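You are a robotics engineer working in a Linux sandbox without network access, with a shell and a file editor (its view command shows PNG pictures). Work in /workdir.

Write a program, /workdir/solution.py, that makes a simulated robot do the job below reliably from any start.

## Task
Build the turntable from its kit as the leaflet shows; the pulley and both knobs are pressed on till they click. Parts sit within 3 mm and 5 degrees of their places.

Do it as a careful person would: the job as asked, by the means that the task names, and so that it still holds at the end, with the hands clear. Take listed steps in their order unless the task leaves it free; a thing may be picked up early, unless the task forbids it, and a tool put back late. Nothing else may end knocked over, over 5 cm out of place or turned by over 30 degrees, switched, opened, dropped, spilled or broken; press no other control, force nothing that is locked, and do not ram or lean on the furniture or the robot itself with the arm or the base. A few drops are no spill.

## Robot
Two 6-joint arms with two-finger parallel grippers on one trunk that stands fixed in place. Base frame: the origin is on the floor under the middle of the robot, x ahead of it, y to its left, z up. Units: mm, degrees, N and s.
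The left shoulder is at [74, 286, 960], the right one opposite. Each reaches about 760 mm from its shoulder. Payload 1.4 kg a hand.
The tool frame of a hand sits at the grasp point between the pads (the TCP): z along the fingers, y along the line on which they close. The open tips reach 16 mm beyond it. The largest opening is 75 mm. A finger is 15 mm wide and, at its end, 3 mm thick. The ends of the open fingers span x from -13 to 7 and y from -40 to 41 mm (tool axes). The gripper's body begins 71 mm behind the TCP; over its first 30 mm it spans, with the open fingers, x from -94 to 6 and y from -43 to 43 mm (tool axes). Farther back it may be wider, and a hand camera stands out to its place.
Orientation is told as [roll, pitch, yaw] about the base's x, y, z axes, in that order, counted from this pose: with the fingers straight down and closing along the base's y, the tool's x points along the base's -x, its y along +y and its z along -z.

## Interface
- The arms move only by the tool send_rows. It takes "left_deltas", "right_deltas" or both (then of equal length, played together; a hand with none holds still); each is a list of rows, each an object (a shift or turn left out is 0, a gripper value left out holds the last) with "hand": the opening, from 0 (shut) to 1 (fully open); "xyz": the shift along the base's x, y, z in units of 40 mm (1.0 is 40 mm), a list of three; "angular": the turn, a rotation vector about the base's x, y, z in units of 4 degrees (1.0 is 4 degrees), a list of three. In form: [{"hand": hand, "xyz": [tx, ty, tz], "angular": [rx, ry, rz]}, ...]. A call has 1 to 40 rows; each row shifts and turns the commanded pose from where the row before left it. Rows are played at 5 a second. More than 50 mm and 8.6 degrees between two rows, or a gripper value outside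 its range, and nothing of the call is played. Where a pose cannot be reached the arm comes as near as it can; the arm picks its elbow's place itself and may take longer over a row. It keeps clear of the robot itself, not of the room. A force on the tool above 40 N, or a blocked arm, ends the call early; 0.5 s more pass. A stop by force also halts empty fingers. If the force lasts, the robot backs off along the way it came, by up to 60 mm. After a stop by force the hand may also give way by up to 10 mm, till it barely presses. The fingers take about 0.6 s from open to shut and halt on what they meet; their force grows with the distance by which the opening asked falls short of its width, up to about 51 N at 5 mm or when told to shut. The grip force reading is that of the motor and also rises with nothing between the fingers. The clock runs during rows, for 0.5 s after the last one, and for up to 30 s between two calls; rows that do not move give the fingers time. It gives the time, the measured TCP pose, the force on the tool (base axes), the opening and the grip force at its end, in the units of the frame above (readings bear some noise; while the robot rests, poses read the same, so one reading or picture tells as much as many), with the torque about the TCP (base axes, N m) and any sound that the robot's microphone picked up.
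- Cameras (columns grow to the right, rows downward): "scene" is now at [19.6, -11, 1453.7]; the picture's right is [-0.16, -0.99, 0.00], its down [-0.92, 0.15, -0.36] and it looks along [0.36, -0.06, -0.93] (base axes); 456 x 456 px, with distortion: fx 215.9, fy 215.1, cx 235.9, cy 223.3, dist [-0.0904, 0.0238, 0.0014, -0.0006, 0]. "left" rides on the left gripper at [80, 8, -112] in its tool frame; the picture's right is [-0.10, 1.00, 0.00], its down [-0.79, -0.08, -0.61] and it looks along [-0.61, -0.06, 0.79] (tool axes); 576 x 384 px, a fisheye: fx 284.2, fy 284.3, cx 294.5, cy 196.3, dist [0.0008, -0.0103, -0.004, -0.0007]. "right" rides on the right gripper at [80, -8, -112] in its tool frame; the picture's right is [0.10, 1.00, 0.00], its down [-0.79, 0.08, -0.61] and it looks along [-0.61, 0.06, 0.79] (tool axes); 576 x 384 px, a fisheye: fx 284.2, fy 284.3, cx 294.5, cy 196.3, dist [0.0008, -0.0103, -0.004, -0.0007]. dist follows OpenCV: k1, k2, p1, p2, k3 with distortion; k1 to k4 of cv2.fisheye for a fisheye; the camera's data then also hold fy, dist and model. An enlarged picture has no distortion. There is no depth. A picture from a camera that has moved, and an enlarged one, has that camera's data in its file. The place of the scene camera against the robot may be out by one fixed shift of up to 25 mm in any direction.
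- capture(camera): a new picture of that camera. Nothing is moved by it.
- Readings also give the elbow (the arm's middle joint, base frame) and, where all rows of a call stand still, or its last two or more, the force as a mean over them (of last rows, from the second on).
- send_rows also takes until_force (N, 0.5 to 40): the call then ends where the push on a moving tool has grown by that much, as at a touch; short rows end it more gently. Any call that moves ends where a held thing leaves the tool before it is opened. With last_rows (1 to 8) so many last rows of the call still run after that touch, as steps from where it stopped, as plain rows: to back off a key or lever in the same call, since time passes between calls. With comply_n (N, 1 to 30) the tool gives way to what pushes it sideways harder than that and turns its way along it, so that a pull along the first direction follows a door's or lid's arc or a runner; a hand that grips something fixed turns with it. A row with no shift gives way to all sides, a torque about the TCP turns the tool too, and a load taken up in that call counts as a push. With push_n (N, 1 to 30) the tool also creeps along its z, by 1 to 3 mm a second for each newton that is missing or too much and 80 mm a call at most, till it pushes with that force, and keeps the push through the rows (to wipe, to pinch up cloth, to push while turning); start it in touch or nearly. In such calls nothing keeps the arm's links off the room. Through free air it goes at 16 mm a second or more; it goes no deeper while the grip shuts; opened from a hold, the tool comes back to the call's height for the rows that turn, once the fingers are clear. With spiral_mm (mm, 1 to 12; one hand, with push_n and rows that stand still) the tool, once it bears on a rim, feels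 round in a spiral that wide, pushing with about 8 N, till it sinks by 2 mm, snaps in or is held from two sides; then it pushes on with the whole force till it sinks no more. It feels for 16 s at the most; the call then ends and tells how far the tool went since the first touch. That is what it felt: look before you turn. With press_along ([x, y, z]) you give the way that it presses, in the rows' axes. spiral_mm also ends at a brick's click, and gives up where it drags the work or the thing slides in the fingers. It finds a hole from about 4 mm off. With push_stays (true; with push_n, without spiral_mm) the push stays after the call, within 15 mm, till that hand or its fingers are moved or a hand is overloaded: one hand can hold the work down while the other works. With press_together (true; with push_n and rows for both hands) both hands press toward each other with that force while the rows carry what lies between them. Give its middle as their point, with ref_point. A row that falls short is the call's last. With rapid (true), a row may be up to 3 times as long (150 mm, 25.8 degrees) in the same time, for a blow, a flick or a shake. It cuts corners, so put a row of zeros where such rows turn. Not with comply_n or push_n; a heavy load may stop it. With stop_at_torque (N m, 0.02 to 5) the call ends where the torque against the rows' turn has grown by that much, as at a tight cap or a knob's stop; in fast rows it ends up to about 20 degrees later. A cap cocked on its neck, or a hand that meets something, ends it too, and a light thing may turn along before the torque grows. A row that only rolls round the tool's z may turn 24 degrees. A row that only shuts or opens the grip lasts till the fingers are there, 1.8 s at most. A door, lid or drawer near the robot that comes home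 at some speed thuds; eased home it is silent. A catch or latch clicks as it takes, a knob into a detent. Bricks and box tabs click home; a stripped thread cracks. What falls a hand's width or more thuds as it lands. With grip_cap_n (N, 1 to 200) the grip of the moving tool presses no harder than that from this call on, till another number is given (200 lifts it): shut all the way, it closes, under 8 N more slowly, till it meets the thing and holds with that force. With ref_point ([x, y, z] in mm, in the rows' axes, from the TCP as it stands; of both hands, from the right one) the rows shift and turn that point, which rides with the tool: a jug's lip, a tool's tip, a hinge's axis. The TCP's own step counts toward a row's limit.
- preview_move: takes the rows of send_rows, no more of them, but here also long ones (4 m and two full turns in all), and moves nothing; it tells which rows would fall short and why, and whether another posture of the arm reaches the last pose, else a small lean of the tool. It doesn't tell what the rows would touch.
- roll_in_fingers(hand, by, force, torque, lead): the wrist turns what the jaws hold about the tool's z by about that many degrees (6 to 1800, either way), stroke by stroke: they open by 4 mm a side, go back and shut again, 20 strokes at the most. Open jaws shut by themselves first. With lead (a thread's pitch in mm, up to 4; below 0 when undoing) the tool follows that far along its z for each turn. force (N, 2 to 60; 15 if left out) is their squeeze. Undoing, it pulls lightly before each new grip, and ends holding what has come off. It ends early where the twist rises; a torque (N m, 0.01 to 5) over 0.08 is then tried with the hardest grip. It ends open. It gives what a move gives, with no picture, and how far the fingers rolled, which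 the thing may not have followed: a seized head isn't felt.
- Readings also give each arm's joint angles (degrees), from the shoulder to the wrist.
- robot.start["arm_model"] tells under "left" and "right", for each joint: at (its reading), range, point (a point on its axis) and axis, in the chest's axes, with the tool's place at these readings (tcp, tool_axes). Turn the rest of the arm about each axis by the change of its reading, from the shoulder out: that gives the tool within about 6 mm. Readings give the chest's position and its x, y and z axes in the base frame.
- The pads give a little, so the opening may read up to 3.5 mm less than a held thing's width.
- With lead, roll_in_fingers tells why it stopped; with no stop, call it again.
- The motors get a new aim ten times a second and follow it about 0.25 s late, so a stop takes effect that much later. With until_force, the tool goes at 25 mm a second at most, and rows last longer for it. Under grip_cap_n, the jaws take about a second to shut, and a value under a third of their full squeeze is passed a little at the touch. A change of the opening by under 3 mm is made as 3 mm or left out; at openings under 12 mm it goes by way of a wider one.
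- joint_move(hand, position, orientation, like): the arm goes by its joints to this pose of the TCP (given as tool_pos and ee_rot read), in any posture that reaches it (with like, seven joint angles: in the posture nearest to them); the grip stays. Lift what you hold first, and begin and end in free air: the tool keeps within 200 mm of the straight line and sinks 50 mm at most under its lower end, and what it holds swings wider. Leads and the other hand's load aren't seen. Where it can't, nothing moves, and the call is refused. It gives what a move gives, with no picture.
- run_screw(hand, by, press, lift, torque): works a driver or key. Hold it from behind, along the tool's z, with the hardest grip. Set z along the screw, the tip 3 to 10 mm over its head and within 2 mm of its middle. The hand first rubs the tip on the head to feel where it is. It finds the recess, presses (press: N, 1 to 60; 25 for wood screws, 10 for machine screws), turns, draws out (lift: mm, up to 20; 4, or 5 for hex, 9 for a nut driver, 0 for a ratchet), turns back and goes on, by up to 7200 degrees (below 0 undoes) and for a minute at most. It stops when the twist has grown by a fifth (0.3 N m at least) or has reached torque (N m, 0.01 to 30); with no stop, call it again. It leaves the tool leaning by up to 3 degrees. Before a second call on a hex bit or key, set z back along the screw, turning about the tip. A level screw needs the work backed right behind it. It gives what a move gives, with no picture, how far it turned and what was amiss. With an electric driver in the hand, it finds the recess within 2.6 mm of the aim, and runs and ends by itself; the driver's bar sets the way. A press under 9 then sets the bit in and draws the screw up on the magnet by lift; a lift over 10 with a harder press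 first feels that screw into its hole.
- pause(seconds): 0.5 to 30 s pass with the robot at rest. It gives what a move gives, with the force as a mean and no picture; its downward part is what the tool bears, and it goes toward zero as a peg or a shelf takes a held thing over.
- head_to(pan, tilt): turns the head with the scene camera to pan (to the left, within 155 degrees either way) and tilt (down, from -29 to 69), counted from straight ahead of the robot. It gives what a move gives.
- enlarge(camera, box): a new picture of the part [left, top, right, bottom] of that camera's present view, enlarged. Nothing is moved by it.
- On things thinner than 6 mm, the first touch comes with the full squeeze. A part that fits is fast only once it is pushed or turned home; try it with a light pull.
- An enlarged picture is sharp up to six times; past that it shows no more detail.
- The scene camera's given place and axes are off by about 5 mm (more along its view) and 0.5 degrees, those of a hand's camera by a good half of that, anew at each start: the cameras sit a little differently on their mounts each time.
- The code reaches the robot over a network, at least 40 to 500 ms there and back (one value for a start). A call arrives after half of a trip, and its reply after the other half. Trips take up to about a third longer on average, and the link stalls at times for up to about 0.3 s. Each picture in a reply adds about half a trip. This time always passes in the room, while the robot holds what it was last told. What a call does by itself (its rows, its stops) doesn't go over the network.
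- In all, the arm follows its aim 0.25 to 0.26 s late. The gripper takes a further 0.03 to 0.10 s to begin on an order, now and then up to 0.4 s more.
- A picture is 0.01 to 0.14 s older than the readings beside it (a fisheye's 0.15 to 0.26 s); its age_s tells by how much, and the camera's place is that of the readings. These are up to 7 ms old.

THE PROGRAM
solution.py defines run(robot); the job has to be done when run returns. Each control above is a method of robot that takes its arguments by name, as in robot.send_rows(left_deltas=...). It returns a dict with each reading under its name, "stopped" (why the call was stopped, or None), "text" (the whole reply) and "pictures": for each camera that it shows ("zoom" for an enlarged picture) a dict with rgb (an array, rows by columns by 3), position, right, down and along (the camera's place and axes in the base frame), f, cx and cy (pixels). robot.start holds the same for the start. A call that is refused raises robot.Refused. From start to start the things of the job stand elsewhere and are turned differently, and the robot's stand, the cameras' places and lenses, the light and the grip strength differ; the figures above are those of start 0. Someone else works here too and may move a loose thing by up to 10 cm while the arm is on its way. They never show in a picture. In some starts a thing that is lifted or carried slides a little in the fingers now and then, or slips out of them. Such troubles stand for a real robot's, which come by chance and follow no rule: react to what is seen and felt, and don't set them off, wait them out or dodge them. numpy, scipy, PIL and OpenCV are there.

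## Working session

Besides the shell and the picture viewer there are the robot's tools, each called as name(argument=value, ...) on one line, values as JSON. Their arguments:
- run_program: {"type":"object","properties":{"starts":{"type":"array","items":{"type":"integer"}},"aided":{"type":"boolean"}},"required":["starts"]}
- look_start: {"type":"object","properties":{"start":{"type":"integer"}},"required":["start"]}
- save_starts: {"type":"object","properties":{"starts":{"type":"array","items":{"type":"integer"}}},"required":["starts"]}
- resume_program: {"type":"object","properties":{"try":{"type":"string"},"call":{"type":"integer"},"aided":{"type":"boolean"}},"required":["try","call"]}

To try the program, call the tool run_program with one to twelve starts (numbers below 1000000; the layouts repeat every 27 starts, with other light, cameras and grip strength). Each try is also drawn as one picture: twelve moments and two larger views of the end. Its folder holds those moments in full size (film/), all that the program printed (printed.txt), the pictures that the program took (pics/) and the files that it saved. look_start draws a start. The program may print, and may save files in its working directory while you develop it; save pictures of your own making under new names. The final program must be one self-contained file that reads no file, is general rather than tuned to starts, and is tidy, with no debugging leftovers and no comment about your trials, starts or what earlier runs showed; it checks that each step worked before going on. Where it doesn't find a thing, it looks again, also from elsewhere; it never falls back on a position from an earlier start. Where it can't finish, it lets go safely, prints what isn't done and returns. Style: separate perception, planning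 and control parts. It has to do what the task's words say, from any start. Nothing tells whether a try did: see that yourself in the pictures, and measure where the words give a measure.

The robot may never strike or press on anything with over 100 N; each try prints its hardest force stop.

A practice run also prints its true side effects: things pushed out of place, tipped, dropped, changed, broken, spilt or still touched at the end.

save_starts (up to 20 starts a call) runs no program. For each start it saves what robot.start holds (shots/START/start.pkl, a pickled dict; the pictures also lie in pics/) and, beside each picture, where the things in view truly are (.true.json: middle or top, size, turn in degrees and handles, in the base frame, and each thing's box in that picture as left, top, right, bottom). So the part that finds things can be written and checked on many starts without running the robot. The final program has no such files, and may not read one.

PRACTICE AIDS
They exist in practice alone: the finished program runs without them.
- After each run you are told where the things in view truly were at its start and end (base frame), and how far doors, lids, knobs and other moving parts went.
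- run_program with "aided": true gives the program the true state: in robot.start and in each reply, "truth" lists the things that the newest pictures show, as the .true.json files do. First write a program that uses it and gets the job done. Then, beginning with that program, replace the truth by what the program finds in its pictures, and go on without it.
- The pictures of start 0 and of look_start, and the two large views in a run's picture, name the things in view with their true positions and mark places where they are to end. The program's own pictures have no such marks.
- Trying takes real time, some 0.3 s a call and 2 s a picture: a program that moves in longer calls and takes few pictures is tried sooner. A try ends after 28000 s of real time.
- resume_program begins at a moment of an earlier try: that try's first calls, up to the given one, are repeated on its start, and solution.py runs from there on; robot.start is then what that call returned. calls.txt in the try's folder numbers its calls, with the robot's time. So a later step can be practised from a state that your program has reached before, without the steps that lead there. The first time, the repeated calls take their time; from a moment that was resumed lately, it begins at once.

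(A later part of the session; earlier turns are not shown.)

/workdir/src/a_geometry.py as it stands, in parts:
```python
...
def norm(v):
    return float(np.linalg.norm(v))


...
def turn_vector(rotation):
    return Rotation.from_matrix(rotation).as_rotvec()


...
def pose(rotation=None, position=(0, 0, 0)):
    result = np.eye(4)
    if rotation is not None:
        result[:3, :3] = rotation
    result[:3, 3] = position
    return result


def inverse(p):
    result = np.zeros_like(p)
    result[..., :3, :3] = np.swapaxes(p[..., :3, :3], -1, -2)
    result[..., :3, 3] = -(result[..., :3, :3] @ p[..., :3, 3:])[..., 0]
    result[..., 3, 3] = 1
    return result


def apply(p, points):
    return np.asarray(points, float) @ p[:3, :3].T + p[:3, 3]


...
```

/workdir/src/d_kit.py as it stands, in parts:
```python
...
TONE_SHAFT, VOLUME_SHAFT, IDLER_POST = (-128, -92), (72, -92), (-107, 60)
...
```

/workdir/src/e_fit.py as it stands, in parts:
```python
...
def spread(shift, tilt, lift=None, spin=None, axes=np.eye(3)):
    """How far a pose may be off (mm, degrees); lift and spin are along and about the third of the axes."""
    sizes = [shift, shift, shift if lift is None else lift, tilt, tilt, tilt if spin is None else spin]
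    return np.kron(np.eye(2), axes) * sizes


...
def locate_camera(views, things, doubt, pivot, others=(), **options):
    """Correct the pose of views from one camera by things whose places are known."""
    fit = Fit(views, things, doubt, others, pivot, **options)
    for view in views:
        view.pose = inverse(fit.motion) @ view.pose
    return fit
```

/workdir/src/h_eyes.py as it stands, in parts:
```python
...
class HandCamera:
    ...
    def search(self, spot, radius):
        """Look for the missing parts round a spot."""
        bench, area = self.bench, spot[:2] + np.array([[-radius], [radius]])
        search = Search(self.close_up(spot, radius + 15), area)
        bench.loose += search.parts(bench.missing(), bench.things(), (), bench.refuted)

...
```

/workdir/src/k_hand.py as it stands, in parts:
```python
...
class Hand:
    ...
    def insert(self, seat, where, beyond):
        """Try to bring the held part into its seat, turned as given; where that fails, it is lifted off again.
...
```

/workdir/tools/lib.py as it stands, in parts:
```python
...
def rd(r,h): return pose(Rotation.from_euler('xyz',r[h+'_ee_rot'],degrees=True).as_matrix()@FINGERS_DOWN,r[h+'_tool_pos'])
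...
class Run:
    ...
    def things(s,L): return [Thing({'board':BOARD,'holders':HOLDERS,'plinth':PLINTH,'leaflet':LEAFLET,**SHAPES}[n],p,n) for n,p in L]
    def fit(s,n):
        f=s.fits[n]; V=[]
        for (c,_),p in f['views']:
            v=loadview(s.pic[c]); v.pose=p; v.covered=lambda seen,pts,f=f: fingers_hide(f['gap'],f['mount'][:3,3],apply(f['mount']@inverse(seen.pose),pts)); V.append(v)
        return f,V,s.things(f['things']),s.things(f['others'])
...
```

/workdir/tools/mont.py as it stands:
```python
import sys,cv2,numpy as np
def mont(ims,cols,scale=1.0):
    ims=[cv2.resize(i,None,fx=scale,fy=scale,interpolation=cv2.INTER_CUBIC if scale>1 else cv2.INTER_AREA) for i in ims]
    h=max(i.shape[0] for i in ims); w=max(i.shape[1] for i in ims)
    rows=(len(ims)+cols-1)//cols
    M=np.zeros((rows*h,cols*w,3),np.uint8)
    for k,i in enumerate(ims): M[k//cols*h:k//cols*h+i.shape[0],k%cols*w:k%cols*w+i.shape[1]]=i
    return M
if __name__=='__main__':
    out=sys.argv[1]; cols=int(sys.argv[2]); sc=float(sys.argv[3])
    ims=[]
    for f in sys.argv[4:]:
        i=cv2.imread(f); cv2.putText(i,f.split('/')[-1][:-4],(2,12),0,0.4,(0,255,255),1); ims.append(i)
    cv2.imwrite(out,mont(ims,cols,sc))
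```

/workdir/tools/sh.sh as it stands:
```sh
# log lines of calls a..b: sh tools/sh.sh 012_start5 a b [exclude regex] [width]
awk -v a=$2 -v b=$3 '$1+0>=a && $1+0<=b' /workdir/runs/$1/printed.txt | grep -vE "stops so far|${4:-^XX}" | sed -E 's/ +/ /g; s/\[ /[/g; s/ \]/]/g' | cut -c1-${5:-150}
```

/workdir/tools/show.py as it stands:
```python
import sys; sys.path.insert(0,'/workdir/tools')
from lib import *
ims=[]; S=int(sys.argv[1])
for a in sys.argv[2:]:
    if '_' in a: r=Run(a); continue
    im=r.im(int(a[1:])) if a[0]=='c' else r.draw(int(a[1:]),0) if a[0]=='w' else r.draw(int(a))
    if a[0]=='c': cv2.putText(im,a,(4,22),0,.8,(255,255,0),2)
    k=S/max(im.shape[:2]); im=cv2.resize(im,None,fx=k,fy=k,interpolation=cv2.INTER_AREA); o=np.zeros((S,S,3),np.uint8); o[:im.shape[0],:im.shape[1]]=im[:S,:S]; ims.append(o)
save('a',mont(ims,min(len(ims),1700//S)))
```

View /workdir/runs/016_start31/film.png

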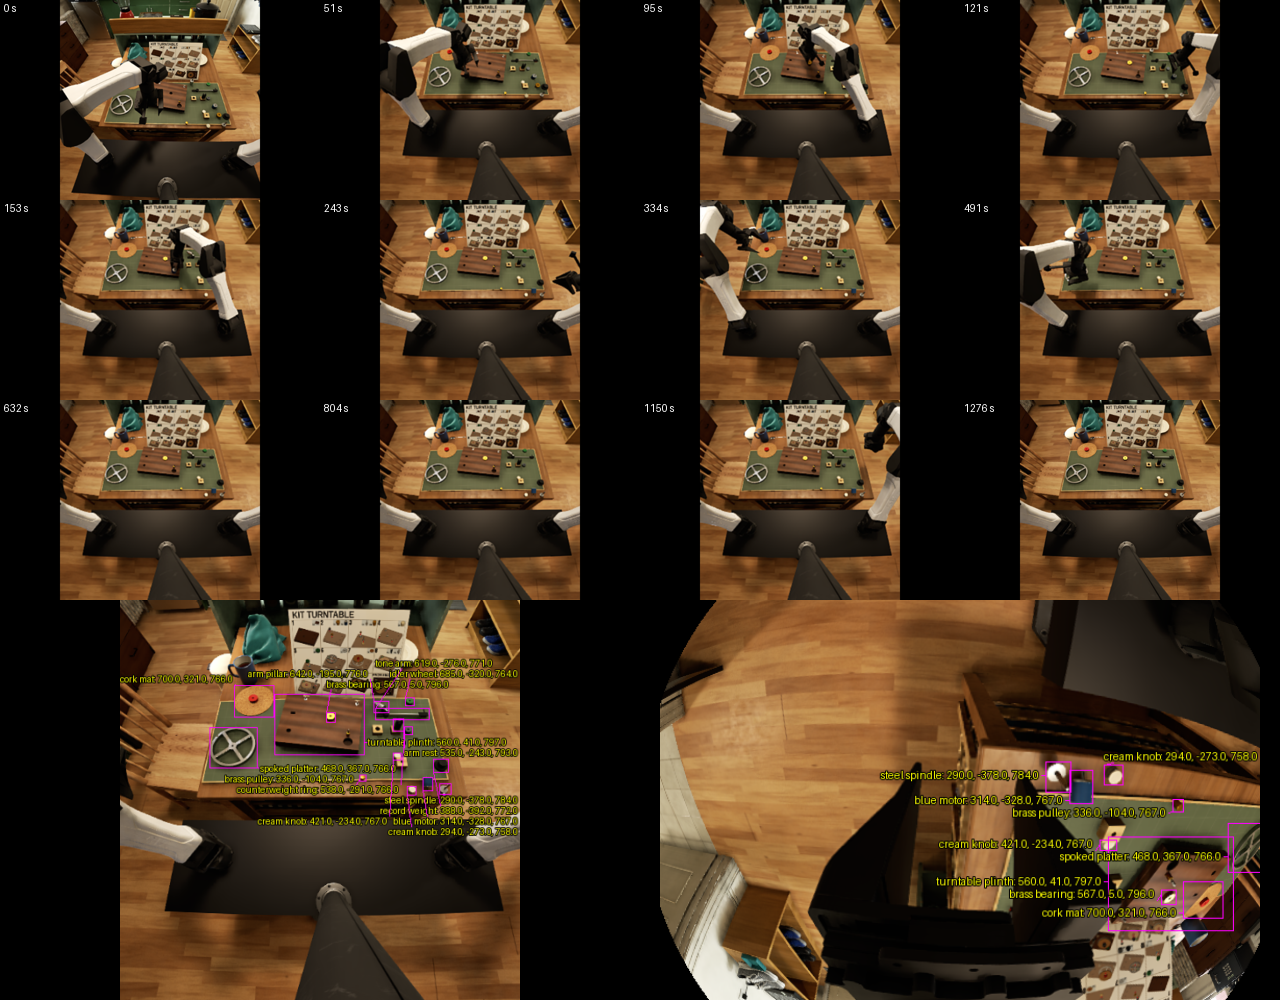

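```bash
cd /workdir && sh tools/sh.sh 016_start31 76 125 "XX" 175; python3 - <<'EOF'
import sys; sys.path.insert(0,'/workdir/tools')
from lib import *
r=Run('016_start31')
for c in (95,105): print(r.log[c][2]['stopped']); print(np.array([x['xyz'] for x in r.log[c][1]['right_deltas']]).T*40)
EOF
```

```text
 76 121 loc #61 0.69,0.69/749 [-46.4 -347.6 79.8] d [1.3 0.6 2.5] 0.7 F [0.4 -0.7 0.2] gap 60.3
 77 121 track True #64 0.78,0.78/316 [-56. -345.1 0.] t0.0 free [-56.5 -345.3 -0.2] t1.3
 77 121 kinds motor 0.70 ring 0.32
 77 121 inspect True #63 0.78,0.78,0.78/316 motor [-56. -345.1 0.] t0.0
 77 121 leg motor right [2.5 0. 37.9] ax[-5. 0.] lean 5 cost 2.4 b 0 0.2s
 79 125 loc #66 0.69,0.69/636 [-55.9 -346.4 51.4] d [1.2 -0.7 0.7] 0.4 F [0.7 -1.3 1.] gap 60.3
 80 125 track True #68 0.75,0.69/436 [-55.9 -345. 0.] t0.0 free [-56.2 -345.2 -0.5] t1.2
 82 127 loc #70 0.70,0.70/592 [-56.8 -346.1 38.4] d [0.3 -0.3 0.1] 0.1 F [0.7 -0.4 -0.5] gap 60.3
 83 127 track True #72 0.72,0.65/431 [-55.9 -345. 0.] t0.0 free [-55.6 -345. -0.8] t0.6
 84 129 grip 30.7 56.3 [2.3 -0.1 38.3] ax[-4.9 0.3]
 86 131 loc #74 0.71,0.71/713 [-56.6 -345.7 60.8] d [-0.3 -0.1 -0.2] 0.1 F [-0.1 -0.5 -1.3] gap 30.7
 87 131 held #76 0.67,0.67/366 [2.2 0. 38.5] ax[-6. 0.3] at [-55.6 -345.2 22.2] t1.1
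 87 131 next [-67.7 -83.5 22.] t0.0 lean 6 True 0.0s
 89 136 loc #78 0.58,0.58/1008 [-64.1 -84.9 95.5] d [6.9 -2.8 2.2] 0.2 F [-1.4 -1.3 4.2] gap 30.7
 90 136 held #80 0.64,0.65/367 [1.6 0.1 38.4] ax[-4.1 -0.] at [-61.9 -84.5 57.1] t1.5
 91 136 seat #82 0.70/76 [-67.5 -82.7 22.] [0.3 0.7]
 93 139 loc #83 0.61,0.61/1041 [-73.3 -85.2 85.5] d [1.4 -0.7 1.2] 0.3 F [-2.8 -1.8 6.4] gap 30.5
 94 139 held #85 0.22,0.38,0.25,0.26,0.74/412 [-12.2 0.1 35.5] ax[27.1 0.] at [-59.1 -85.4 50.7] t30.3
 95 142 !! stopped in row 8 (right hand): the force on the tool passed its limit at 12
 97 143 loc #90 0.15,0.17/1028 [-10.4 -59.7 73.9] d [0. 0. 0.] 0.0 F [0. -0.6 2.5] gap 30.4
 98 143 held #92 0.49,0.50,0.74,0.60/432 [-0.9 -0.1 34.8] ax[13. 0.6] at [-14.2 -55.5 39.6] t8.7
 100 148 loc #96 0.13,0.21/977 [-30. -60. 71.4] d [0. 0. 0.] 0.0 F [10.7 5.1 10.] gap 30.4
 101 148 held #98 0.76,0.62,0.76,0.62/436 [-1.3 0.7 34.7] ax[13.8 -0.4] at [-31.8 -55.2 37.1] t11.0
 103 153 loc #102 0.14,0.23/960 [-33.9 -61.7 68.4] d [0. 0. 0.] 0.0 F [15.5 7.6 17.1] gap 30.4
 104 153 held #104 0.71,0.64,0.75,0.63/427 [-1.5 0.2 34.5] ax[14.6 -0.1] at [-36.4 -58.2 34.2] t9.5
 104 153 lined [31.1 24.6 -8.3] [5.4 -7.8 -2.3] 8
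 105 158 !! stopped in row 18 (right hand): the force on the tool passed its limit at 4
 107 159 loc #108 0.17,0.64/1089 [-107.9 -91.8 60.3] d [-37.1 -23.8 1.] 0.8 F [-3.1 0. -0.8] gap 30.7
 108 159 held #110 0.17,0.17,0.17,0.21,0.15,0.12,0.23/412 [-1.5 0.2 34.5] ax[14.6 -0.1] at [-116.1 -88.3 27.] t5.4
 108 159 lower to 6.7 at [-48.6 -5.6 5.] [5.1 1.8 -2.9] F [-3.1 0. -0.8] 
 110 163 RETRY motor
 110 163 next [-165. -332.6 0.] t0.0 lean 15 False 8.6s
 111 176 SETBACK the right hand didn't get where it was to go
 112 178 next [-165. -332.6 0.] t0.0 lean 15 False 0.1s
 114 180 loc #117 0.12,0.14/457 [-156.4 -332.1 47.1] d [0. 0. 0.] 0.0 F [-0.1 0.1 -0.6] gap 30.7
 115 180 held #119 0.09,0.09,0.13,0.10,0.16,0.11,0.26/450 [-1.5 0.2 34.5] ax[14.6 -0.1] at [-163.3 -332. 13.3] t0.5
 117 183 loc #126 0.11,0.15/417 [-157.3 -332.7 37.7] d [0. 0. 0.] 0.0 F [-0.5 -0.1 -0.3] gap 30.7
 118 183 held #128 0.09,0.09,0.15,0.12,0.14,0.15,0.14,0.24/453 [-1.5 0.2 34.5] ax[14.6 -0.1] at [-164.2 -332.6 3.9] t0.5
 120 185 loc #136 0.12,0.17/438 [-157.9 -332.3 32.4] d [0. 0. 0.] 0.0 F [-0.4 -0.5 -0.6] gap 30.7
 121 185 held #138 0.09,0.11,0.15,0.15,0.14,0.16,0.26/424 [-1.5 0.2 34.5] ax[14.6 -0.1] at [-165.2 -332.2 -1.3] t0.1
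 121 185 lower to -1.5 at [-0.2 0.4 -1.3] [0.1 0.1 0.2] F [-0.4 -0.5 -0.6] 
 125 191 loc #145 0.12,0.13/434 [-160.8 -333.4 70.] d [0. 0. 0.] 0.0 F [0.6 -0.3 0.8] gap 47.7
stopped in row 8 (right hand): the force on the tool passed its limit at 122 N (the readings are from after the stop); the commanded pose is now the measured one
[[  0.24   0.66   0.93   1.03   0.96  23.36  33.71  -0.73   0.  ]
 [ -0.05  -0.16  -0.26  -0.33  -0.35  10.38  15.    -0.66   0.  ]
 [ -0.29  -0.81  -1.2   -1.38  -1.34 -11.24 -15.44  -2.71   0.  ]]
stopped in row 18 (right hand): the force on the tool passed its limit at 40 N (the readings are from after the stop); the commanded pose is now the measured one
[[-0.21 -0.63 -1.02 -1.38 -1.69 -1.95 -2.14 -2.26 -2.3  -2.26 -2.15 -1.96 -1.71 -1.39 -1.03 -0.63 -0.21  0.  ]
 [-0.16 -0.47 -0.76 -1.03 -1.27 -1.46 -1.6  -1.69 -1.72 -1.69 -1.6  -1.46 -1.27 -1.04 -0.77 -0.47 -0.16  0.  ]
 [-0.08 -0.25 -0.4  -0.55 -0.67 -0.77 -0.84 -0.89 -0.9  -0.89 -0.84 -0.76 -0.66 -0.54 -0.4  -0.24 -0.08  0.  ]]
```

```bash
cd /workdir && python3 tools/show.py 560 016_start31 w78 80 89; python3 - <<'EOF'
import sys; sys.path.insert(0,'/workdir/tools')
from lib import *
r=Run('016_start31')
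for c in (85,88,92,95): print(c,r.log[c][2]['right_joint angles'],r.log[c][2]['right_tool_pos'],r.log[c][2]['right_ee_rot'])
print(np.array([x['angular'] for x in r.log[95][1]['right_deltas']]).T*4)
print((np.array([x['xyz'] for x in r.log[88][1]['right_deltas']]).T*40).round())
f=r.fits[80]; pl=[t for t in r.things(f['others']) if t.name=='plinth'][0]; print(apply(pl.pose,(*IDLER_POST,58)))
EOF
sh tools/sh.sh 016_start31 15 75 "track|held|lower" 130 | tail -22
```

```text
85 [-5.9, 30.6, 0.0, 102.0, 38.6, 86.6, -25.9] [430.5, -347.6, 821.0] [-0.8, -9.4, 20.4]
88 [29.5, 37.1, 0.0, 82.5, 50.5, 90.2, 29.1] [420.0, -72.8, 858.4] [4.7, -8.7, 0.0]
92 [29.9, 38.4, 0.0, 83.1, 51.1, 89.6, 30.0] [410.4, -72.3, 847.0] [4.0, -6.2, -0.3]
95 [24.6, 70.8, 0.0, 27.3, 80.7, 78.0, 21.9] [479.4, -52.8, 837.2] [11.6, 3.4, 3.2]
[[ 0.02  0.07  0.11  0.14  0.15  2.92  4.46  0.27  0.  ]
 [ 1.15  3.28  4.91  5.8   5.81 -0.99 -6.4   0.44  0.  ]
 [ 0.08  0.22  0.31  0.36  0.35  0.41  0.48  0.21  0.  ]]
[[  0.  -1.  -0.   1.   3.   4.   4.   3.   0.  -2.  -5.  -6.  -6.  -4.  -2.   0.   0.]
 [  0.   0.   0.   4.  13.  21.  27.  33.  36.  36.  34.  29.  22.  14.   5.   0.   0.]
 [ 10.  22.  11.   0.   0.   0.   1.   1.   1.   1.   0.   0.   0.   0.   0. -15.   0.]]
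[-42.61 -84.86  58.  ]
 35 74 loc #14 0.53,0.53/1319 [-74.2 -81.5 170.8] d [2.2 -2.8 -1.1] 0.7 F [0.9 0.5 0.2] gap 75.0
 35 74 leg bearing right [7.8 -0. 38.5] ax[-15. 0.] lean 15 cost 3.4 b 0 0.1s
 37 81 loc #16 0.63,0.63/651 [-125.1 -352.3 74.2] d [6.4 1.7 -0.5] 0.7 F [-0.8 -0.2 0.8] gap 60.1
 38 81 kinds bearing 0.89 motor 0.12
 38 81 inspect True #18 0.92,0.92,0.88/197 bearing [-128.8 -356.2 0.] t0.0
 38 81 leg bearing right [7.8 -0. 38.5] ax[-15. 0.] lean 15 cost 3.1 b 0 0.1s
 40 84 loc #21 0.65,0.65/550 [-130.4 -354.9 51.1] d [0.8 1.7 0.1] 0.3 F [-0.2 -0.1 0.8] gap 60.1
 43 86 loc #25 0.63,0.63/548 [-130.9 -355.1 39.6] d [0.1 0.1 0.] 0.0 F [0.5 -0.1 0.4] gap 60.1
 45 88 grip 30.4 56.2 [8. 0. 38.3] ax[-15.1 -0.]
 47 90 loc #29 0.64,0.64/613 [-132.1 -356. 60.5] d [0.1 0. -0.3] 0.1 F [0. -0.5 -1.7] gap 30.4
 48 90 next [40.8 -26.5 22.] t0.0 lean 15 True 0.0s
 50 95 loc #33 0.23,0.58/622 [22.1 -25.6 84.1] d [-15. 5.1 -4.8] 1.1 F [2.2 1.1 -1.] gap 30.4
 52 95 seat #37 0.83/17 [41.2 -26.7 22.] [0.4 -0.3]
 54 98 loc #38 0.34,0.61/576 [33.6 -24.9 83.] d [-6.4 2.8 -0.8] 0.7 F [-2.2 -1.3 -0.8] gap 30.4
 57 100 loc #42 0.61,0.61/581 [36.2 -28.2 80.] d [-2.8 1.2 -0.7] 0.3 F [-0.4 -0.1 -1.9] gap 30.4
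 60 102 loc #46 0.61,0.61/586 [39.6 -28.3 83.5] d [-0.9 -0.1 0.3] 0.1 F [3. 1.6 -1.3] gap 30.4
 61 102 lined [0.5 -0.2 1.8] [0.2 -0.3 -0.2] 6
 63 104 loc #50 0.61,0.62/545 [39.5 -28.2 72.] d [-0.6 0.3 -0.8] 0.2 F [2.1 0.3 -0.4] gap 30.4
 68 110 loc #54 0.65,0.65/500 [39.2 -28.1 61.] d [0.9 0.2 1.5] 0.1 F [1. 0.8 6.4] gap 30.4
 73 114 loc #58 0.59,0.59/613 [38.5 -29. 86.] d [-4.2 0.2 -1.5] 0.6 F [-0.6 -0.7 -0.4] gap 48.4
 74 114 check bearing True #60 0.89/398 [0.5 -0.5 0.1] 0.3
 74 114 leg motor right [2.5 0. 37.9] ax[-5. 0.] lean 5 cost 2.5 b 0 0.2s
```

View /workdir/v/a.png

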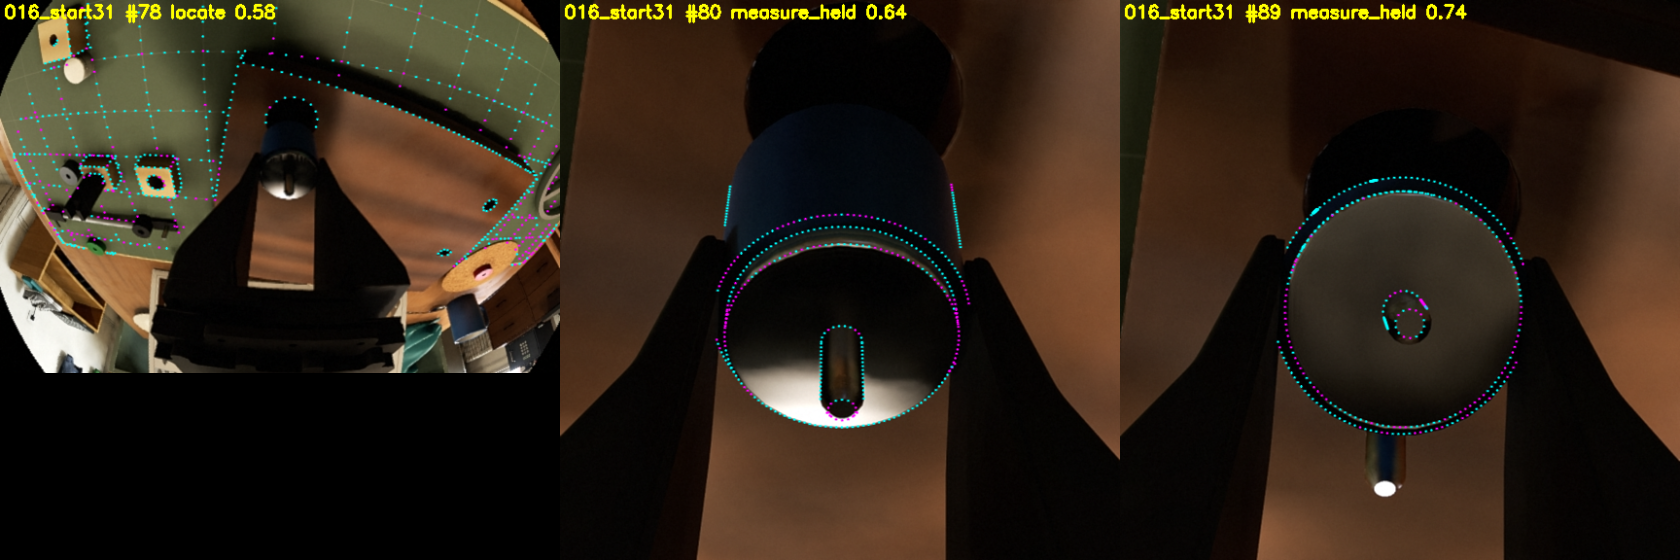

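```bash
cd /workdir && sh tools/sh.sh 016_start31 14 35 "track|held|lower|survey" 130; python3 - <<'EOF'
import re,glob,numpy as np
np.set_printoptions(precision=1,suppress=True,linewidth=170)
for d in sorted(glob.glob('runs/01[346]*')):
    D=[]
    for l in open(d+'/printed.txt'):
        m=re.search(r'^ *(\d+).* loc .*? \[(.*?)\] d \[(.*?)\]',l)
        if m: D.append([int(m[1]),*map(float,m[2].split()),*map(float,m[3].split())])
    D=np.array(D)[6:]; n=np.linalg.norm(D[:,4:],axis=1); k=np.argsort(-n)[:3]
    print(d[5:],(n>5).sum(),' | '.join('%d %s %s'%(D[i,0],D[i,1:4].round().astype(int),D[i,4:]) for i in k))
EOF
```

```text
 17 42 mount #0 0.85/925 [82.3 8.3 -113.5]
 18 42 loc #1 0.51,0.51/1105 [-23.5 155.8 169.1] d [16.6 -16.5 0.1] 2.3 F [-1.9 0.5 -0.1] gap 75.0
 21 45 mount #3 0.88/912 [82.1 8.1 -113.5]
 22 45 loc #4 0.63,0.63/757 [9.2 245.8 169.3] d [-0.3 -0.9 0.4] 0.6 F [0.1 0.7 -0.2] gap 75.0
 24 51 loc #6 0.57,0.57/1024 [-87.9 92.8 167.7] d [0.9 0.8 -1.8] 0.5 F [-1.4 1. -1.2] gap 75.0
 28 65 mount #8 0.79/902 [77.6 -8.7 -108.3]
 29 65 loc #9 0.59,0.59/1180 [-21.7 -159.4 163.5] d [15.5 -24.9 -4.7] 5.2 F [2.5 0.5 0.1] gap 75.0
 32 69 mount #11 0.82/912 [77.4 -8.6 -108.5]
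 33 69 loc #12 0.65,0.65/923 [18.6 -231.1 167.7] d [1.9 1.3 -1.3] 0.9 F [0.2 -0.3 -0.2] gap 75.0
 35 74 loc #14 0.53,0.53/1319 [-74.2 -81.5 170.8] d [2.2 -2.8 -1.1] 0.7 F [0.9 0.5 0.2] gap 75.0
 35 74 leg bearing right [7.8 -0. 38.5] ax[-15. 0.] lean 15 cost 3.4 b 0 0.1s
013_start10 1 76 [141   9  70] [ 1.9  3.5 -6.6] | 50 [-32  28  86] [ 1.1 -2.9 -2.6] | 255 [-167  198   61] [3.3 1.1 1.7]
013_start12 6 393 [115  -3 103] [ 2.7  4.6 -6.3] | 446 [-113  354   53] [ 5.7 -2.4 -3.9] | 423 [117  -3 107] [ 4.2  2.6 -2.9]
013_start13 4 81 [ -72 -490   56] [16.4 -0.3  2.1] | 313 [ 138 -130  168] [-5.5 -5.1 -2.6] | 153 [ -60 -206   58] [ 4.2  1.4 -3.8]
013_start5 3 562 [ 150 -294   52] [-2.1  6.3 -5.4] | 170 [ 55 109  97] [-6.1  1.3 -2.6] | 199 [ 55 110  98] [-5.4  1.2 -2.6]
014_start10 1 105 [144   3  74] [ 3.  -0.8 -4.6] | 194 [ 56 106  95] [ 1.7 -0.7 -2.5] | 118 [ 54 110  95] [-2.5 -1.6  0.8]
014_start13 5 78 [ -74 -492   56] [15.6 -0.3  2.3] | 353 [ 153 -270   52] [-6.4 -5.4 -3.8] | 92 [97 96 82] [-1.  -1.8 -5.5]
014_start2 4 345 [  83 -459   43] [ 2.6  4.2 -4. ] | 100 [ -35 -285   78] [-5.8 -0.2 -1.3] | 103 [ -23 -282   47] [ 5.   0.8 -1.3]
014_start7 14 37 [ -77 -489   54] [ 9.4  2.9 -1.6] | 285 [-133 -192   46] [-2.3  4.  -7.9] | 572 [125 168  81] [-5.6 -1.7 -4.6]
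016_start27 0 135 [ -69 -443   90] [ 0.1  2.8 -1.9] | 102 [ 60 108  88] [ 1.2 -1.1 -2.6] | 39 [-170  -27   72] [-1.   1.6 -2.2]
016_start28 0 92 [-138  100   88] [ 2.6 -0.7 -2.9] | 449 [172 268  58] [-1.4 -2.8 -2.2] | 79 [  11 -324   77] [ 1.8 -2.7 -1. ]
016_start30 3 261 [ 71 124  85] [-7.   3.2 -2.6] | 121 [-194 -132   88] [ 5.   2.9 -2.7] | 288 [ 72 122  83] [-3.7  3.9 -1.7]
016_start31 40 107 [-108  -92   60] [-37.1 -23.8   1. ] | 156 [ -4 245 235] [-21.3 -22.1   8.6] | 160 [-56 310 207] [-24.3 -12.9   2.9]
```

```bash
cd /workdir && cat > tools/errs.py <<'EOF'
import sys; sys.path.insert(0,'/workdir/tools')
from lib import *
r=Run(sys.argv[1]); a,b=int(sys.argv[2]),int(sys.argv[3]); np.set_printoptions(precision=1)
F={}
for f in r.fits:
    c=f['views'][0][0][0]
    if f['what']=='locate' and a<=c<=b and (c not in F or f['score']>F[c]['score']+0.03): F[c]=f
for c,f in F.items():
    k=max(i for i in range(c) if 'right_tool_pos' in r.log[i][2]); rep=r.log[k][2]; s=f['side']; R=rd(rep,s)
    _,V,T,O=r.fit(f['n']); V[0].pose=inverse(f['motion'])@V[0].pose
    for _ in range(3): g=locate_camera(V,T,spread(5,1.5),f['hand'][:3,3],O,tries=3000,step=4)
    H=V[0].pose@inverse(f['mount'])
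    print(c,f['n'],'%.2f %.2f'%(f['score'],g.score),'fit',(inverse(f['motion'])@f['hand']-f['hand'])[:3,3],'refit',(H-f['hand'])[:3,3],'| err',(H-R)[:3,3],np.degrees(turn_vector((H@inverse(R))[:3,:3])),np.array(rep[s+'_joint angles']).round())
EOF
python3 tools/errs.py 016_start31 28 93; python3 tools/errs.py 014_start13 60 90; python3 tools/show.py 800 016_start31 w34 w42
```

```text
29 9 0.59 0.65 fit [ 15.6 -24.9  -4.7] refit [ 15.6 -25.1  -4.6] | err [-487.1   -6.8 -763.6] [-3.1  4.1 -0.3] [20. 33.  0. 73. 60. 90.  0.]
33 12 0.65 0.65 fit [ 2.   1.3 -1.5] refit [ 2.   1.3 -1.5] | err [-487.   -3. -768.] [-2.2  4.5 -0.2] [ 13.  23.   0.  90.  41.  90. -45.]
35 14 0.53 0.56 fit [ 2.3 -2.8 -1.1] refit [ 2.3 -2.8 -1.1] | err [-483.5  -11.1 -769.6] [-4.2  3.6 -0.6] [28. 18.  0. 94. 45. 87. 46.]
37 16 0.63 0.64 fit [ 6.4  1.8 -0.6] refit [ 6.4  1.8 -0.6] | err [-486.6    4.4 -763.7] [-0.   4.5 -0.5] [-12.   8.   0. 130.  22.  88.  -2.]
40 21 0.65 0.65 fit [0.8 1.8 0. ] refit [ 0.9  1.8 -0. ] | err [-486.     6.  -763.5] [ 0.1  4.4 -0.1] [-12.  11.   0. 133.  17.  88.  -2.]
43 25 0.63 0.63 fit [0.1 0.1 0. ] refit [0.2 0.2 0. ] | err [-486.1    5.7 -763.3] [ 0.1  4.4 -0.2] [-12.  13.   0. 134.  14.  88.  -2.]
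47 29 0.64 0.64 fit [ 0.1  0.  -0.4] refit [ 0.1  0.  -0.4] | err [-486.4    5.6 -763.9] [ 0.   4.5 -0.3] [-12.  10.   0. 132.  19.  88.  -2.]
50 34 0.58 0.59 fit [-15.2   5.2  -4.8] refit [-15.2   5.   -4.9] | err [-498.7   -5.9 -771.3] [-4.   4.1  0.5] [31. 60.  0. 43. 58. 89.  1.]
54 39 0.61 0.59 fit [-7.   3.  -0.8] refit [-7.   3.1 -0.8] | err [-504.2   -2.  -772.3] [-4.   4.3  0.9] [30. 64.  0. 35. 60. 89.  1.]
57 42 0.61 0.60 fit [-3.2  1.5 -0.7] refit [-3.4  1.5 -0.8] | err [-506.3   -0.7 -772.9] [-4.   4.5  1.1] [29. 66.  0. 33. 62. 89.  0.]
60 46 0.61 0.61 fit [-1.  -0.1  0.4] refit [-1.2 -0.1  0.3] | err [-506.3   -0.9 -772.8] [-3.8  4.4  1. ] [29. 66.  0. 31. 62. 89.  0.]
63 50 0.61 0.62 fit [-0.7  0.3 -0.9] refit [-0.7  0.4 -0.9] | err [-505.8   -1.2 -773.3] [-4.   4.5  1. ] [29. 66.  0. 33. 60. 89.  0.]
68 54 0.65 0.65 fit [0.9 0.2 1.6] refit [0.9 0.2 1.6] | err [-503.2   -2.2 -771.2] [-3.9  4.3  0.8] [29. 65.  0. 38. 56. 89.  1.]
73 58 0.59 0.60 fit [-4.4  0.2 -1.5] refit [-4.5  0.1 -1.6] | err [-504.9   -2.5 -772.9] [-3.9  4.4  0.8] [29. 65.  0. 32. 62. 89.  1.]
76 61 0.69 0.70 fit [1.1 0.7 2.6] refit [1.  0.7 2.6] | err [-487.     3.7 -760.6] [-0.5  4.4 -0.1] [ -6.  29.   0. 100.  40.  87. -25.]
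79 66 0.69 0.69 fit [ 1.2 -0.7  0.8] refit [ 1.1 -0.7  0.8] | err [-486.8    2.2 -759.7] [-0.4  4.5 -0.3] [ -6.  32.   0. 103.  36.  87. -26.]
82 70 0.70 0.70 fit [ 0.2 -0.4  0.1] refit [ 0.2 -0.4  0.1] | err [-487.1    1.8 -759.8] [-0.5  4.5 -0.3] [ -6.  33.   0. 104.  34.  87. -26.]
86 74 0.71 0.71 fit [-0.3 -0.1 -0.2] refit [-0.4 -0.1 -0.2] | err [-487.2    1.9 -760.2] [-0.5  4.6 -0.3] [ -6.  31.   0. 102.  39.  87. -26.]
89 78 0.58 0.58 fit [ 7.  -2.9  2.2] refit [ 7.  -2.9  2.3] | err [-483.9  -12.2 -762.8] [-4.3  3.1 -0.1] [30. 37.  0. 82. 50. 90. 29.]
93 83 0.61 0.61 fit [ 1.4 -0.7  1.3] refit [ 1.5 -0.7  1.4] | err [-483.6  -13.  -761.3] [-4.3  3.1 -0.2] [30. 38.  0. 83. 51. 90. 30.]
61 33 0.68 0.67 fit [-0.1  0.2 -0.1] refit [ 0.   0.1 -0.1] | err [-435.3   -0.7 -759.5] [ 1.4 -1.6  0.2] [28. 55.  0. 57. 70. 83. 80.]
64 36 0.71 0.70 fit [ 0.5  0.9 -0.2] refit [ 0.5  0.8 -0.2] | err [-434.9    0.3 -759.7] [ 1.3 -1.6  0.3] [28. 55.  0. 58. 68. 83. 80.]
69 39 0.70 0.69 fit [0.5 0.3 1. ] refit [0.5 0.1 1.1] | err [-434.5    0.3 -758.4] [ 1.2 -1.7  0.3] [28. 56.  0. 60. 66. 83. 80.]
74 42 0.70 0.70 fit [ 0.4 -0.4 -1. ] refit [ 0.4 -0.6 -1.1] | err [-434.6   -0.2 -759.6] [ 1.3 -1.6  0.3] [28. 54.  0. 57. 70. 83. 80.]
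78 44 0.58 0.64 fit [15.5 -0.2  2.4] refit [15.6 -0.3  2.3] | err [-428.4   11.4 -755.5] [1.3 3.3 0. ] [-50.  60.   0.  70.  78.  63.  35.]
81 131 0.62 0.64 fit [ 1.3  2.  -0.1] refit [1.4 2.  0.1] | err [-426.8   13.4 -754.7] [1.2 3.2 0.3] [-52.  62.   0.  74.  73.  63.  34.]
84 134 0.71 0.72 fit [-0.3  0.3 -0.1] refit [-0.3  0.3 -0. ] | err [-427.3   13.5 -755. ] [1.4 3.1 0.2] [-52.  64.   0.  74.  72.  63.  34.]
88 137 0.64 0.65 fit [ 0.4  0.3 -0.8] refit [ 0.5  0.3 -0.9] | err [-427.1   13.3 -755.9] [1.4 3.3 0.3] [-52.  61.   0.  74.  74.  64.  33.]
```

View /workdir/v/a.png

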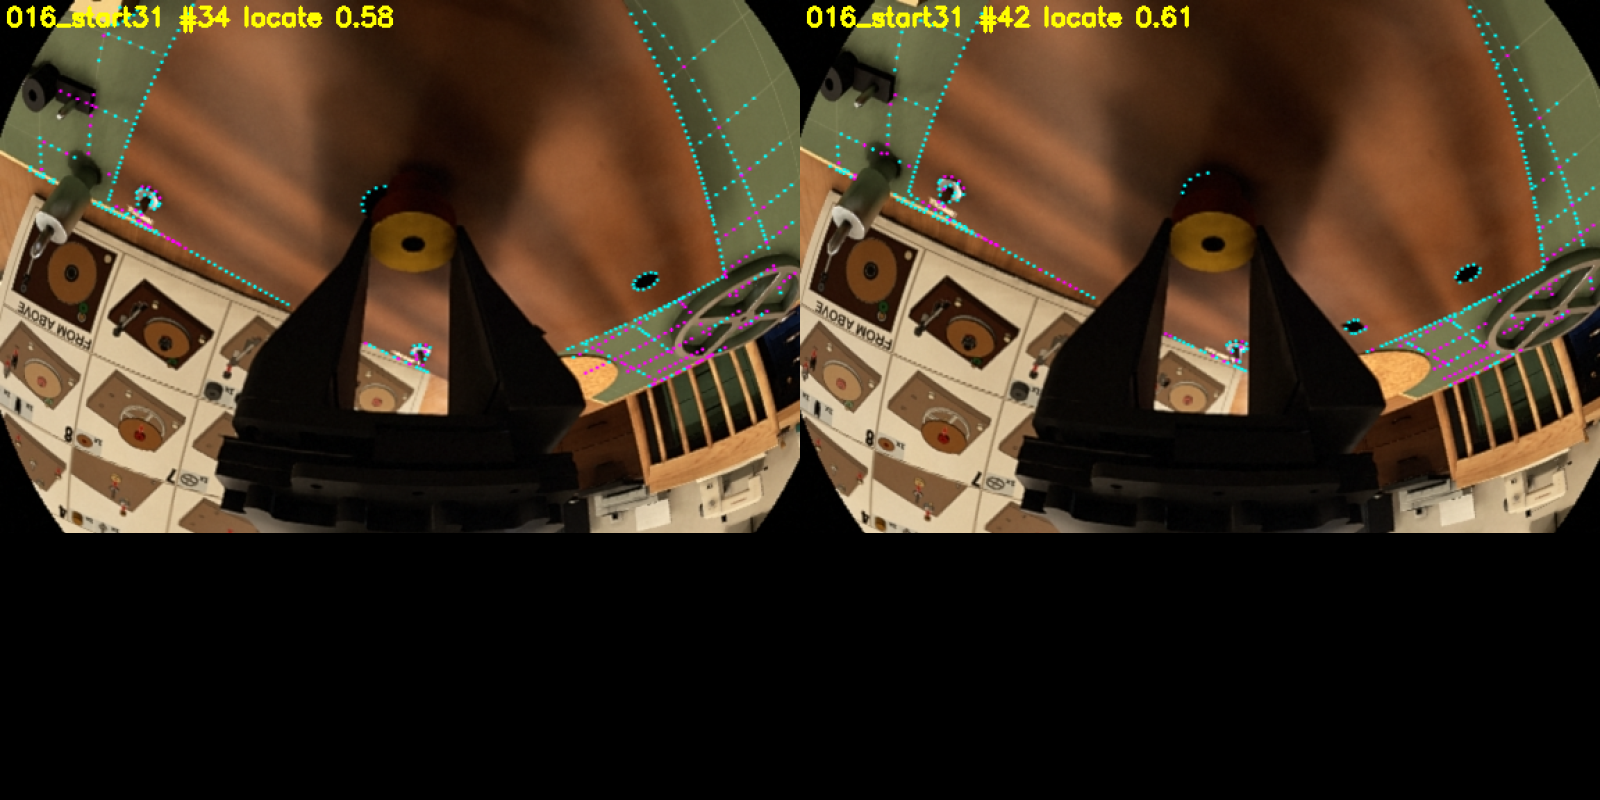

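```bash
cd /workdir && grep -n -B12 -A3 "doesn't sit" runs/016_start28/printed.txt | cut -c1-170; sh tools/sh.sh 016_start30 547 572 "loc" 170
```

```text
68- 100  168     held #89 0.66,0.66/377 [14.3  0.1 36. ] ax[-26.6   0.1] at [-139.1  104.8   41.2] t0.4
69- 100  168   lined [-0.4 -0.9 -1.3] [-0.4 -0.  -0.2] 4
70- 102  171     loc #91 0.48,0.48/539 [-138.6  101.7   74.3] d [ 0.2 -0.2 -0.1] 0.1 F [ 1.4  0.7 -1.1] gap 30.5
71- 103  171     held #93 0.66,0.66/345 [14.5  0.1 35.8] ax[-26.8   0. ] at [-138.4  104.7   35.8] t0.4
72- 103  171   lower to 12.5 at [ 0.4 -1.  13.8] [-0.3 -0.1 -0.2] F [ 1.4  0.7 -1.1] 
73- 104  173   lower to 7.7 at [-0.1 -0.3  9.1] [-0.  0. -0.] F [-1.5 -2.1 -0.5] 
74- 105  175   lower to 1.6 at [-0.3 -0.3  3.4] [ 0.   0.1 -0. ] F [-0.4 -0.4 -0.3] 
75- 106  176   lower to -4.5 at [-0.2 -0.  -0.8] [ 0.1  0.  -0.1] F [0.5 0.6 5.8] 
76- 107  176     loc #95 0.49,0.49/487 [-138.5  101.9   60.5] d [ 0.5 -0.3  0.8] 0.1 F [0.5 0.6 5.8] gap 30.5
77- 108  176     held #97 0.56,0.56/280 [14.7  0.1 35.7] ax[-27.1   0.1] at [-138.4  105.1   22.1] t0.2
78- 112  182     loc #99 0.45,0.47/580 [-136.   105.    97.1] d [0.5 0.  0.4] 0.2 F [ 2.4  4.3 -0.5] gap 47.5
79- 113  182   check motor False #101 0.67/374 [1.7 0.7 3.6] 0.3
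80:motor: doesn't sit right
81- 113  182   leg motor left [-0. -0. 38.] ax[0. 0.] lean 0 cost 2.9 b 0 0.7s
82- 117  203     loc #102 0.60,0.60/456 [-136.6  106.2  103.7] d [1.  0.1 0.6] 0.3 F [ 0.1 -0.5  0.1] gap 59.9
83- 118  203     track True #105 0.72/311 [-138.3  105.4   22.8] t1.5 free [-138.3  105.4   22.8] t1.5
 548 964 track True #774 0.50,0.50/529 [94.3 -239.3 0.6] t0.0 free [94.1 -239.1 0.7] t0.1
 549 968 grip 21.3 50.1 [5.9 0. 21.1] ax[-29.6 -0.2]
 552 970 held #778 0.23,0.26,0.23,0.16,0.18,0.11,0.19/413 [5.9 0. 21.1] ax[-29.6 -0.2] at [93.3 -237.8 25.4] t0.3
 554 970 held #787 0.23,0.26,0.24,0.14,0.15,0.16,0.19/409 [5.9 0. 21.1] ax[-29.6 -0.2] at [93.3 -237.8 25.4] t0.3
 554 970 SETBACK the tone arm can't be made out in the fingers
 555 977 next [-63.7 -173.9 0.] t0.0 lean 30 False 8.9s
 558 992 held #796 0.21,0.27,0.24,0.22,0.19,0.10,0.20/419 [5.9 0. 21.1] ax[-29.6 -0.2] at [-65. -174.5 13.6] t0.5
 561 996 held #805 0.22,0.28,0.27,0.21,0.12,0.22,0.20/250 [5.9 0. 21.1] ax[-29.6 -0.2] at [-65. -173.4 3.] t0.3
 564 1000 held #814 0.22,0.29,0.25,0.22,0.11,0.20/179 [5.9 0. 21.1] ax[-29.6 -0.2] at [-63. -172.9 -0.9] t0.1
 564 1000 lower to -1.5 at [0.7 1. -0.9] [-0.1 -0. 0.3] F [0.4 -0.1 0.] 
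 569 1007 inspect False #822 0.24/636 tone arm [-62.3 -172.4 -0.8] t0.1
```

```bash
cd /workdir && python3 tools/show.py 560 016_start28 w100 101 016_start30 774 w779 779 w822; sh tools/sh.sh 016_start30 570 625 "loc|track|lower" 200
```

```text
 582 1019 survey True 14s [-41. 20.1 0.] t0.0 -176.0 weight [-177 -383 13] t1 0.77; ring [-208 -211 4] t89 0.70; tone arm [-4 -147 13] t0 0.57 MISSING []
 582 1019 leg tone arm right [-0. -0. 22.] ax[0. 0.] lean 0 cost 1.8 b 0 0.0s
 585 1047 inspect True #825 0.67,0.67,0.65/496 tone arm [-61.6 -171.8 0.] t0.0
 585 1047 leg tone arm right [-0. -0. 22.] ax[0. 0.] lean 0 cost 1.7 b 0 0.0s
 592 1060 grip 21.6 50.1 [-0.2 0. 22.1] ax[0.1 -0.1]
 595 1062 held #838 0.50,0.53,0.51/459 [-0.8 0.3 22.7] ax[0.8 -0.5] at [-62. -171.6 22.] t0.7
 595 1062 next [-144.4 -49.3 74.] t0.0 lean 1 True 0.0s
 598 1070 held #843 0.58,0.56,0.58,0.56/455 [-1.1 0.5 22.7] ax[1.3 -0.8] at [-144.4 -48.6 109.9] t0.4
 599 1070 seat #847 0.66/127 [-144.1 -48.3 74.] [0.3 1.]
 602 1076 held #850 0.58,0.57,0.58,0.56/457 [-1.1 0.4 22.7] ax[1.3 -0.7] at [-145. -48.6 97.1] t0.1
 605 1079 held #856 0.57,0.56,0.57,0.56/457 [-1.1 0.4 22.7] ax[1.5 -0.6] at [-144. -47.8 97.9] t0.3
 605 1079 lined [0.1 0.5 -0.6] [0.2 -0.2 0.1] 4
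 608 1084 held #862 0.56,0.54,0.56,0.54/457 [-1. 0.4 22.7] ax[1.4 -0.6] at [-144.4 -48.1 92.] t0.3
 611 1088 held #868 0.56,0.56,0.56,0.56/457 [-1. 0.4 22.7] ax[1.2 -0.6] at [-144.2 -48.2 88.2] t0.2
 616 1096 held #874 0.56,0.53,0.56,0.53/430 [-1. 0.4 22.7] ax[1.7 -0.8] at [-144.2 -47.8 74.1] t0.5
 621 1104 check tone arm True #880 0.67/554 [0.5 1.7 -0.1] 0.6
 621 1104 leg weight right [10. -0. 26.8] ax[-30. 0.] lean 30 cost 2.9 b 0 0.1s
 624 1112 kinds weight 0.53 ring 0.18
 624 1112 inspect True #883 0.59,0.59,0.57/354 weight [-176.2 -382.9 0.] t0.0
 624 1112 leg weight right [10. -0. 26.8] ax[-30. 0.] lean 30 cost 2.3 b 0 0.2s
```

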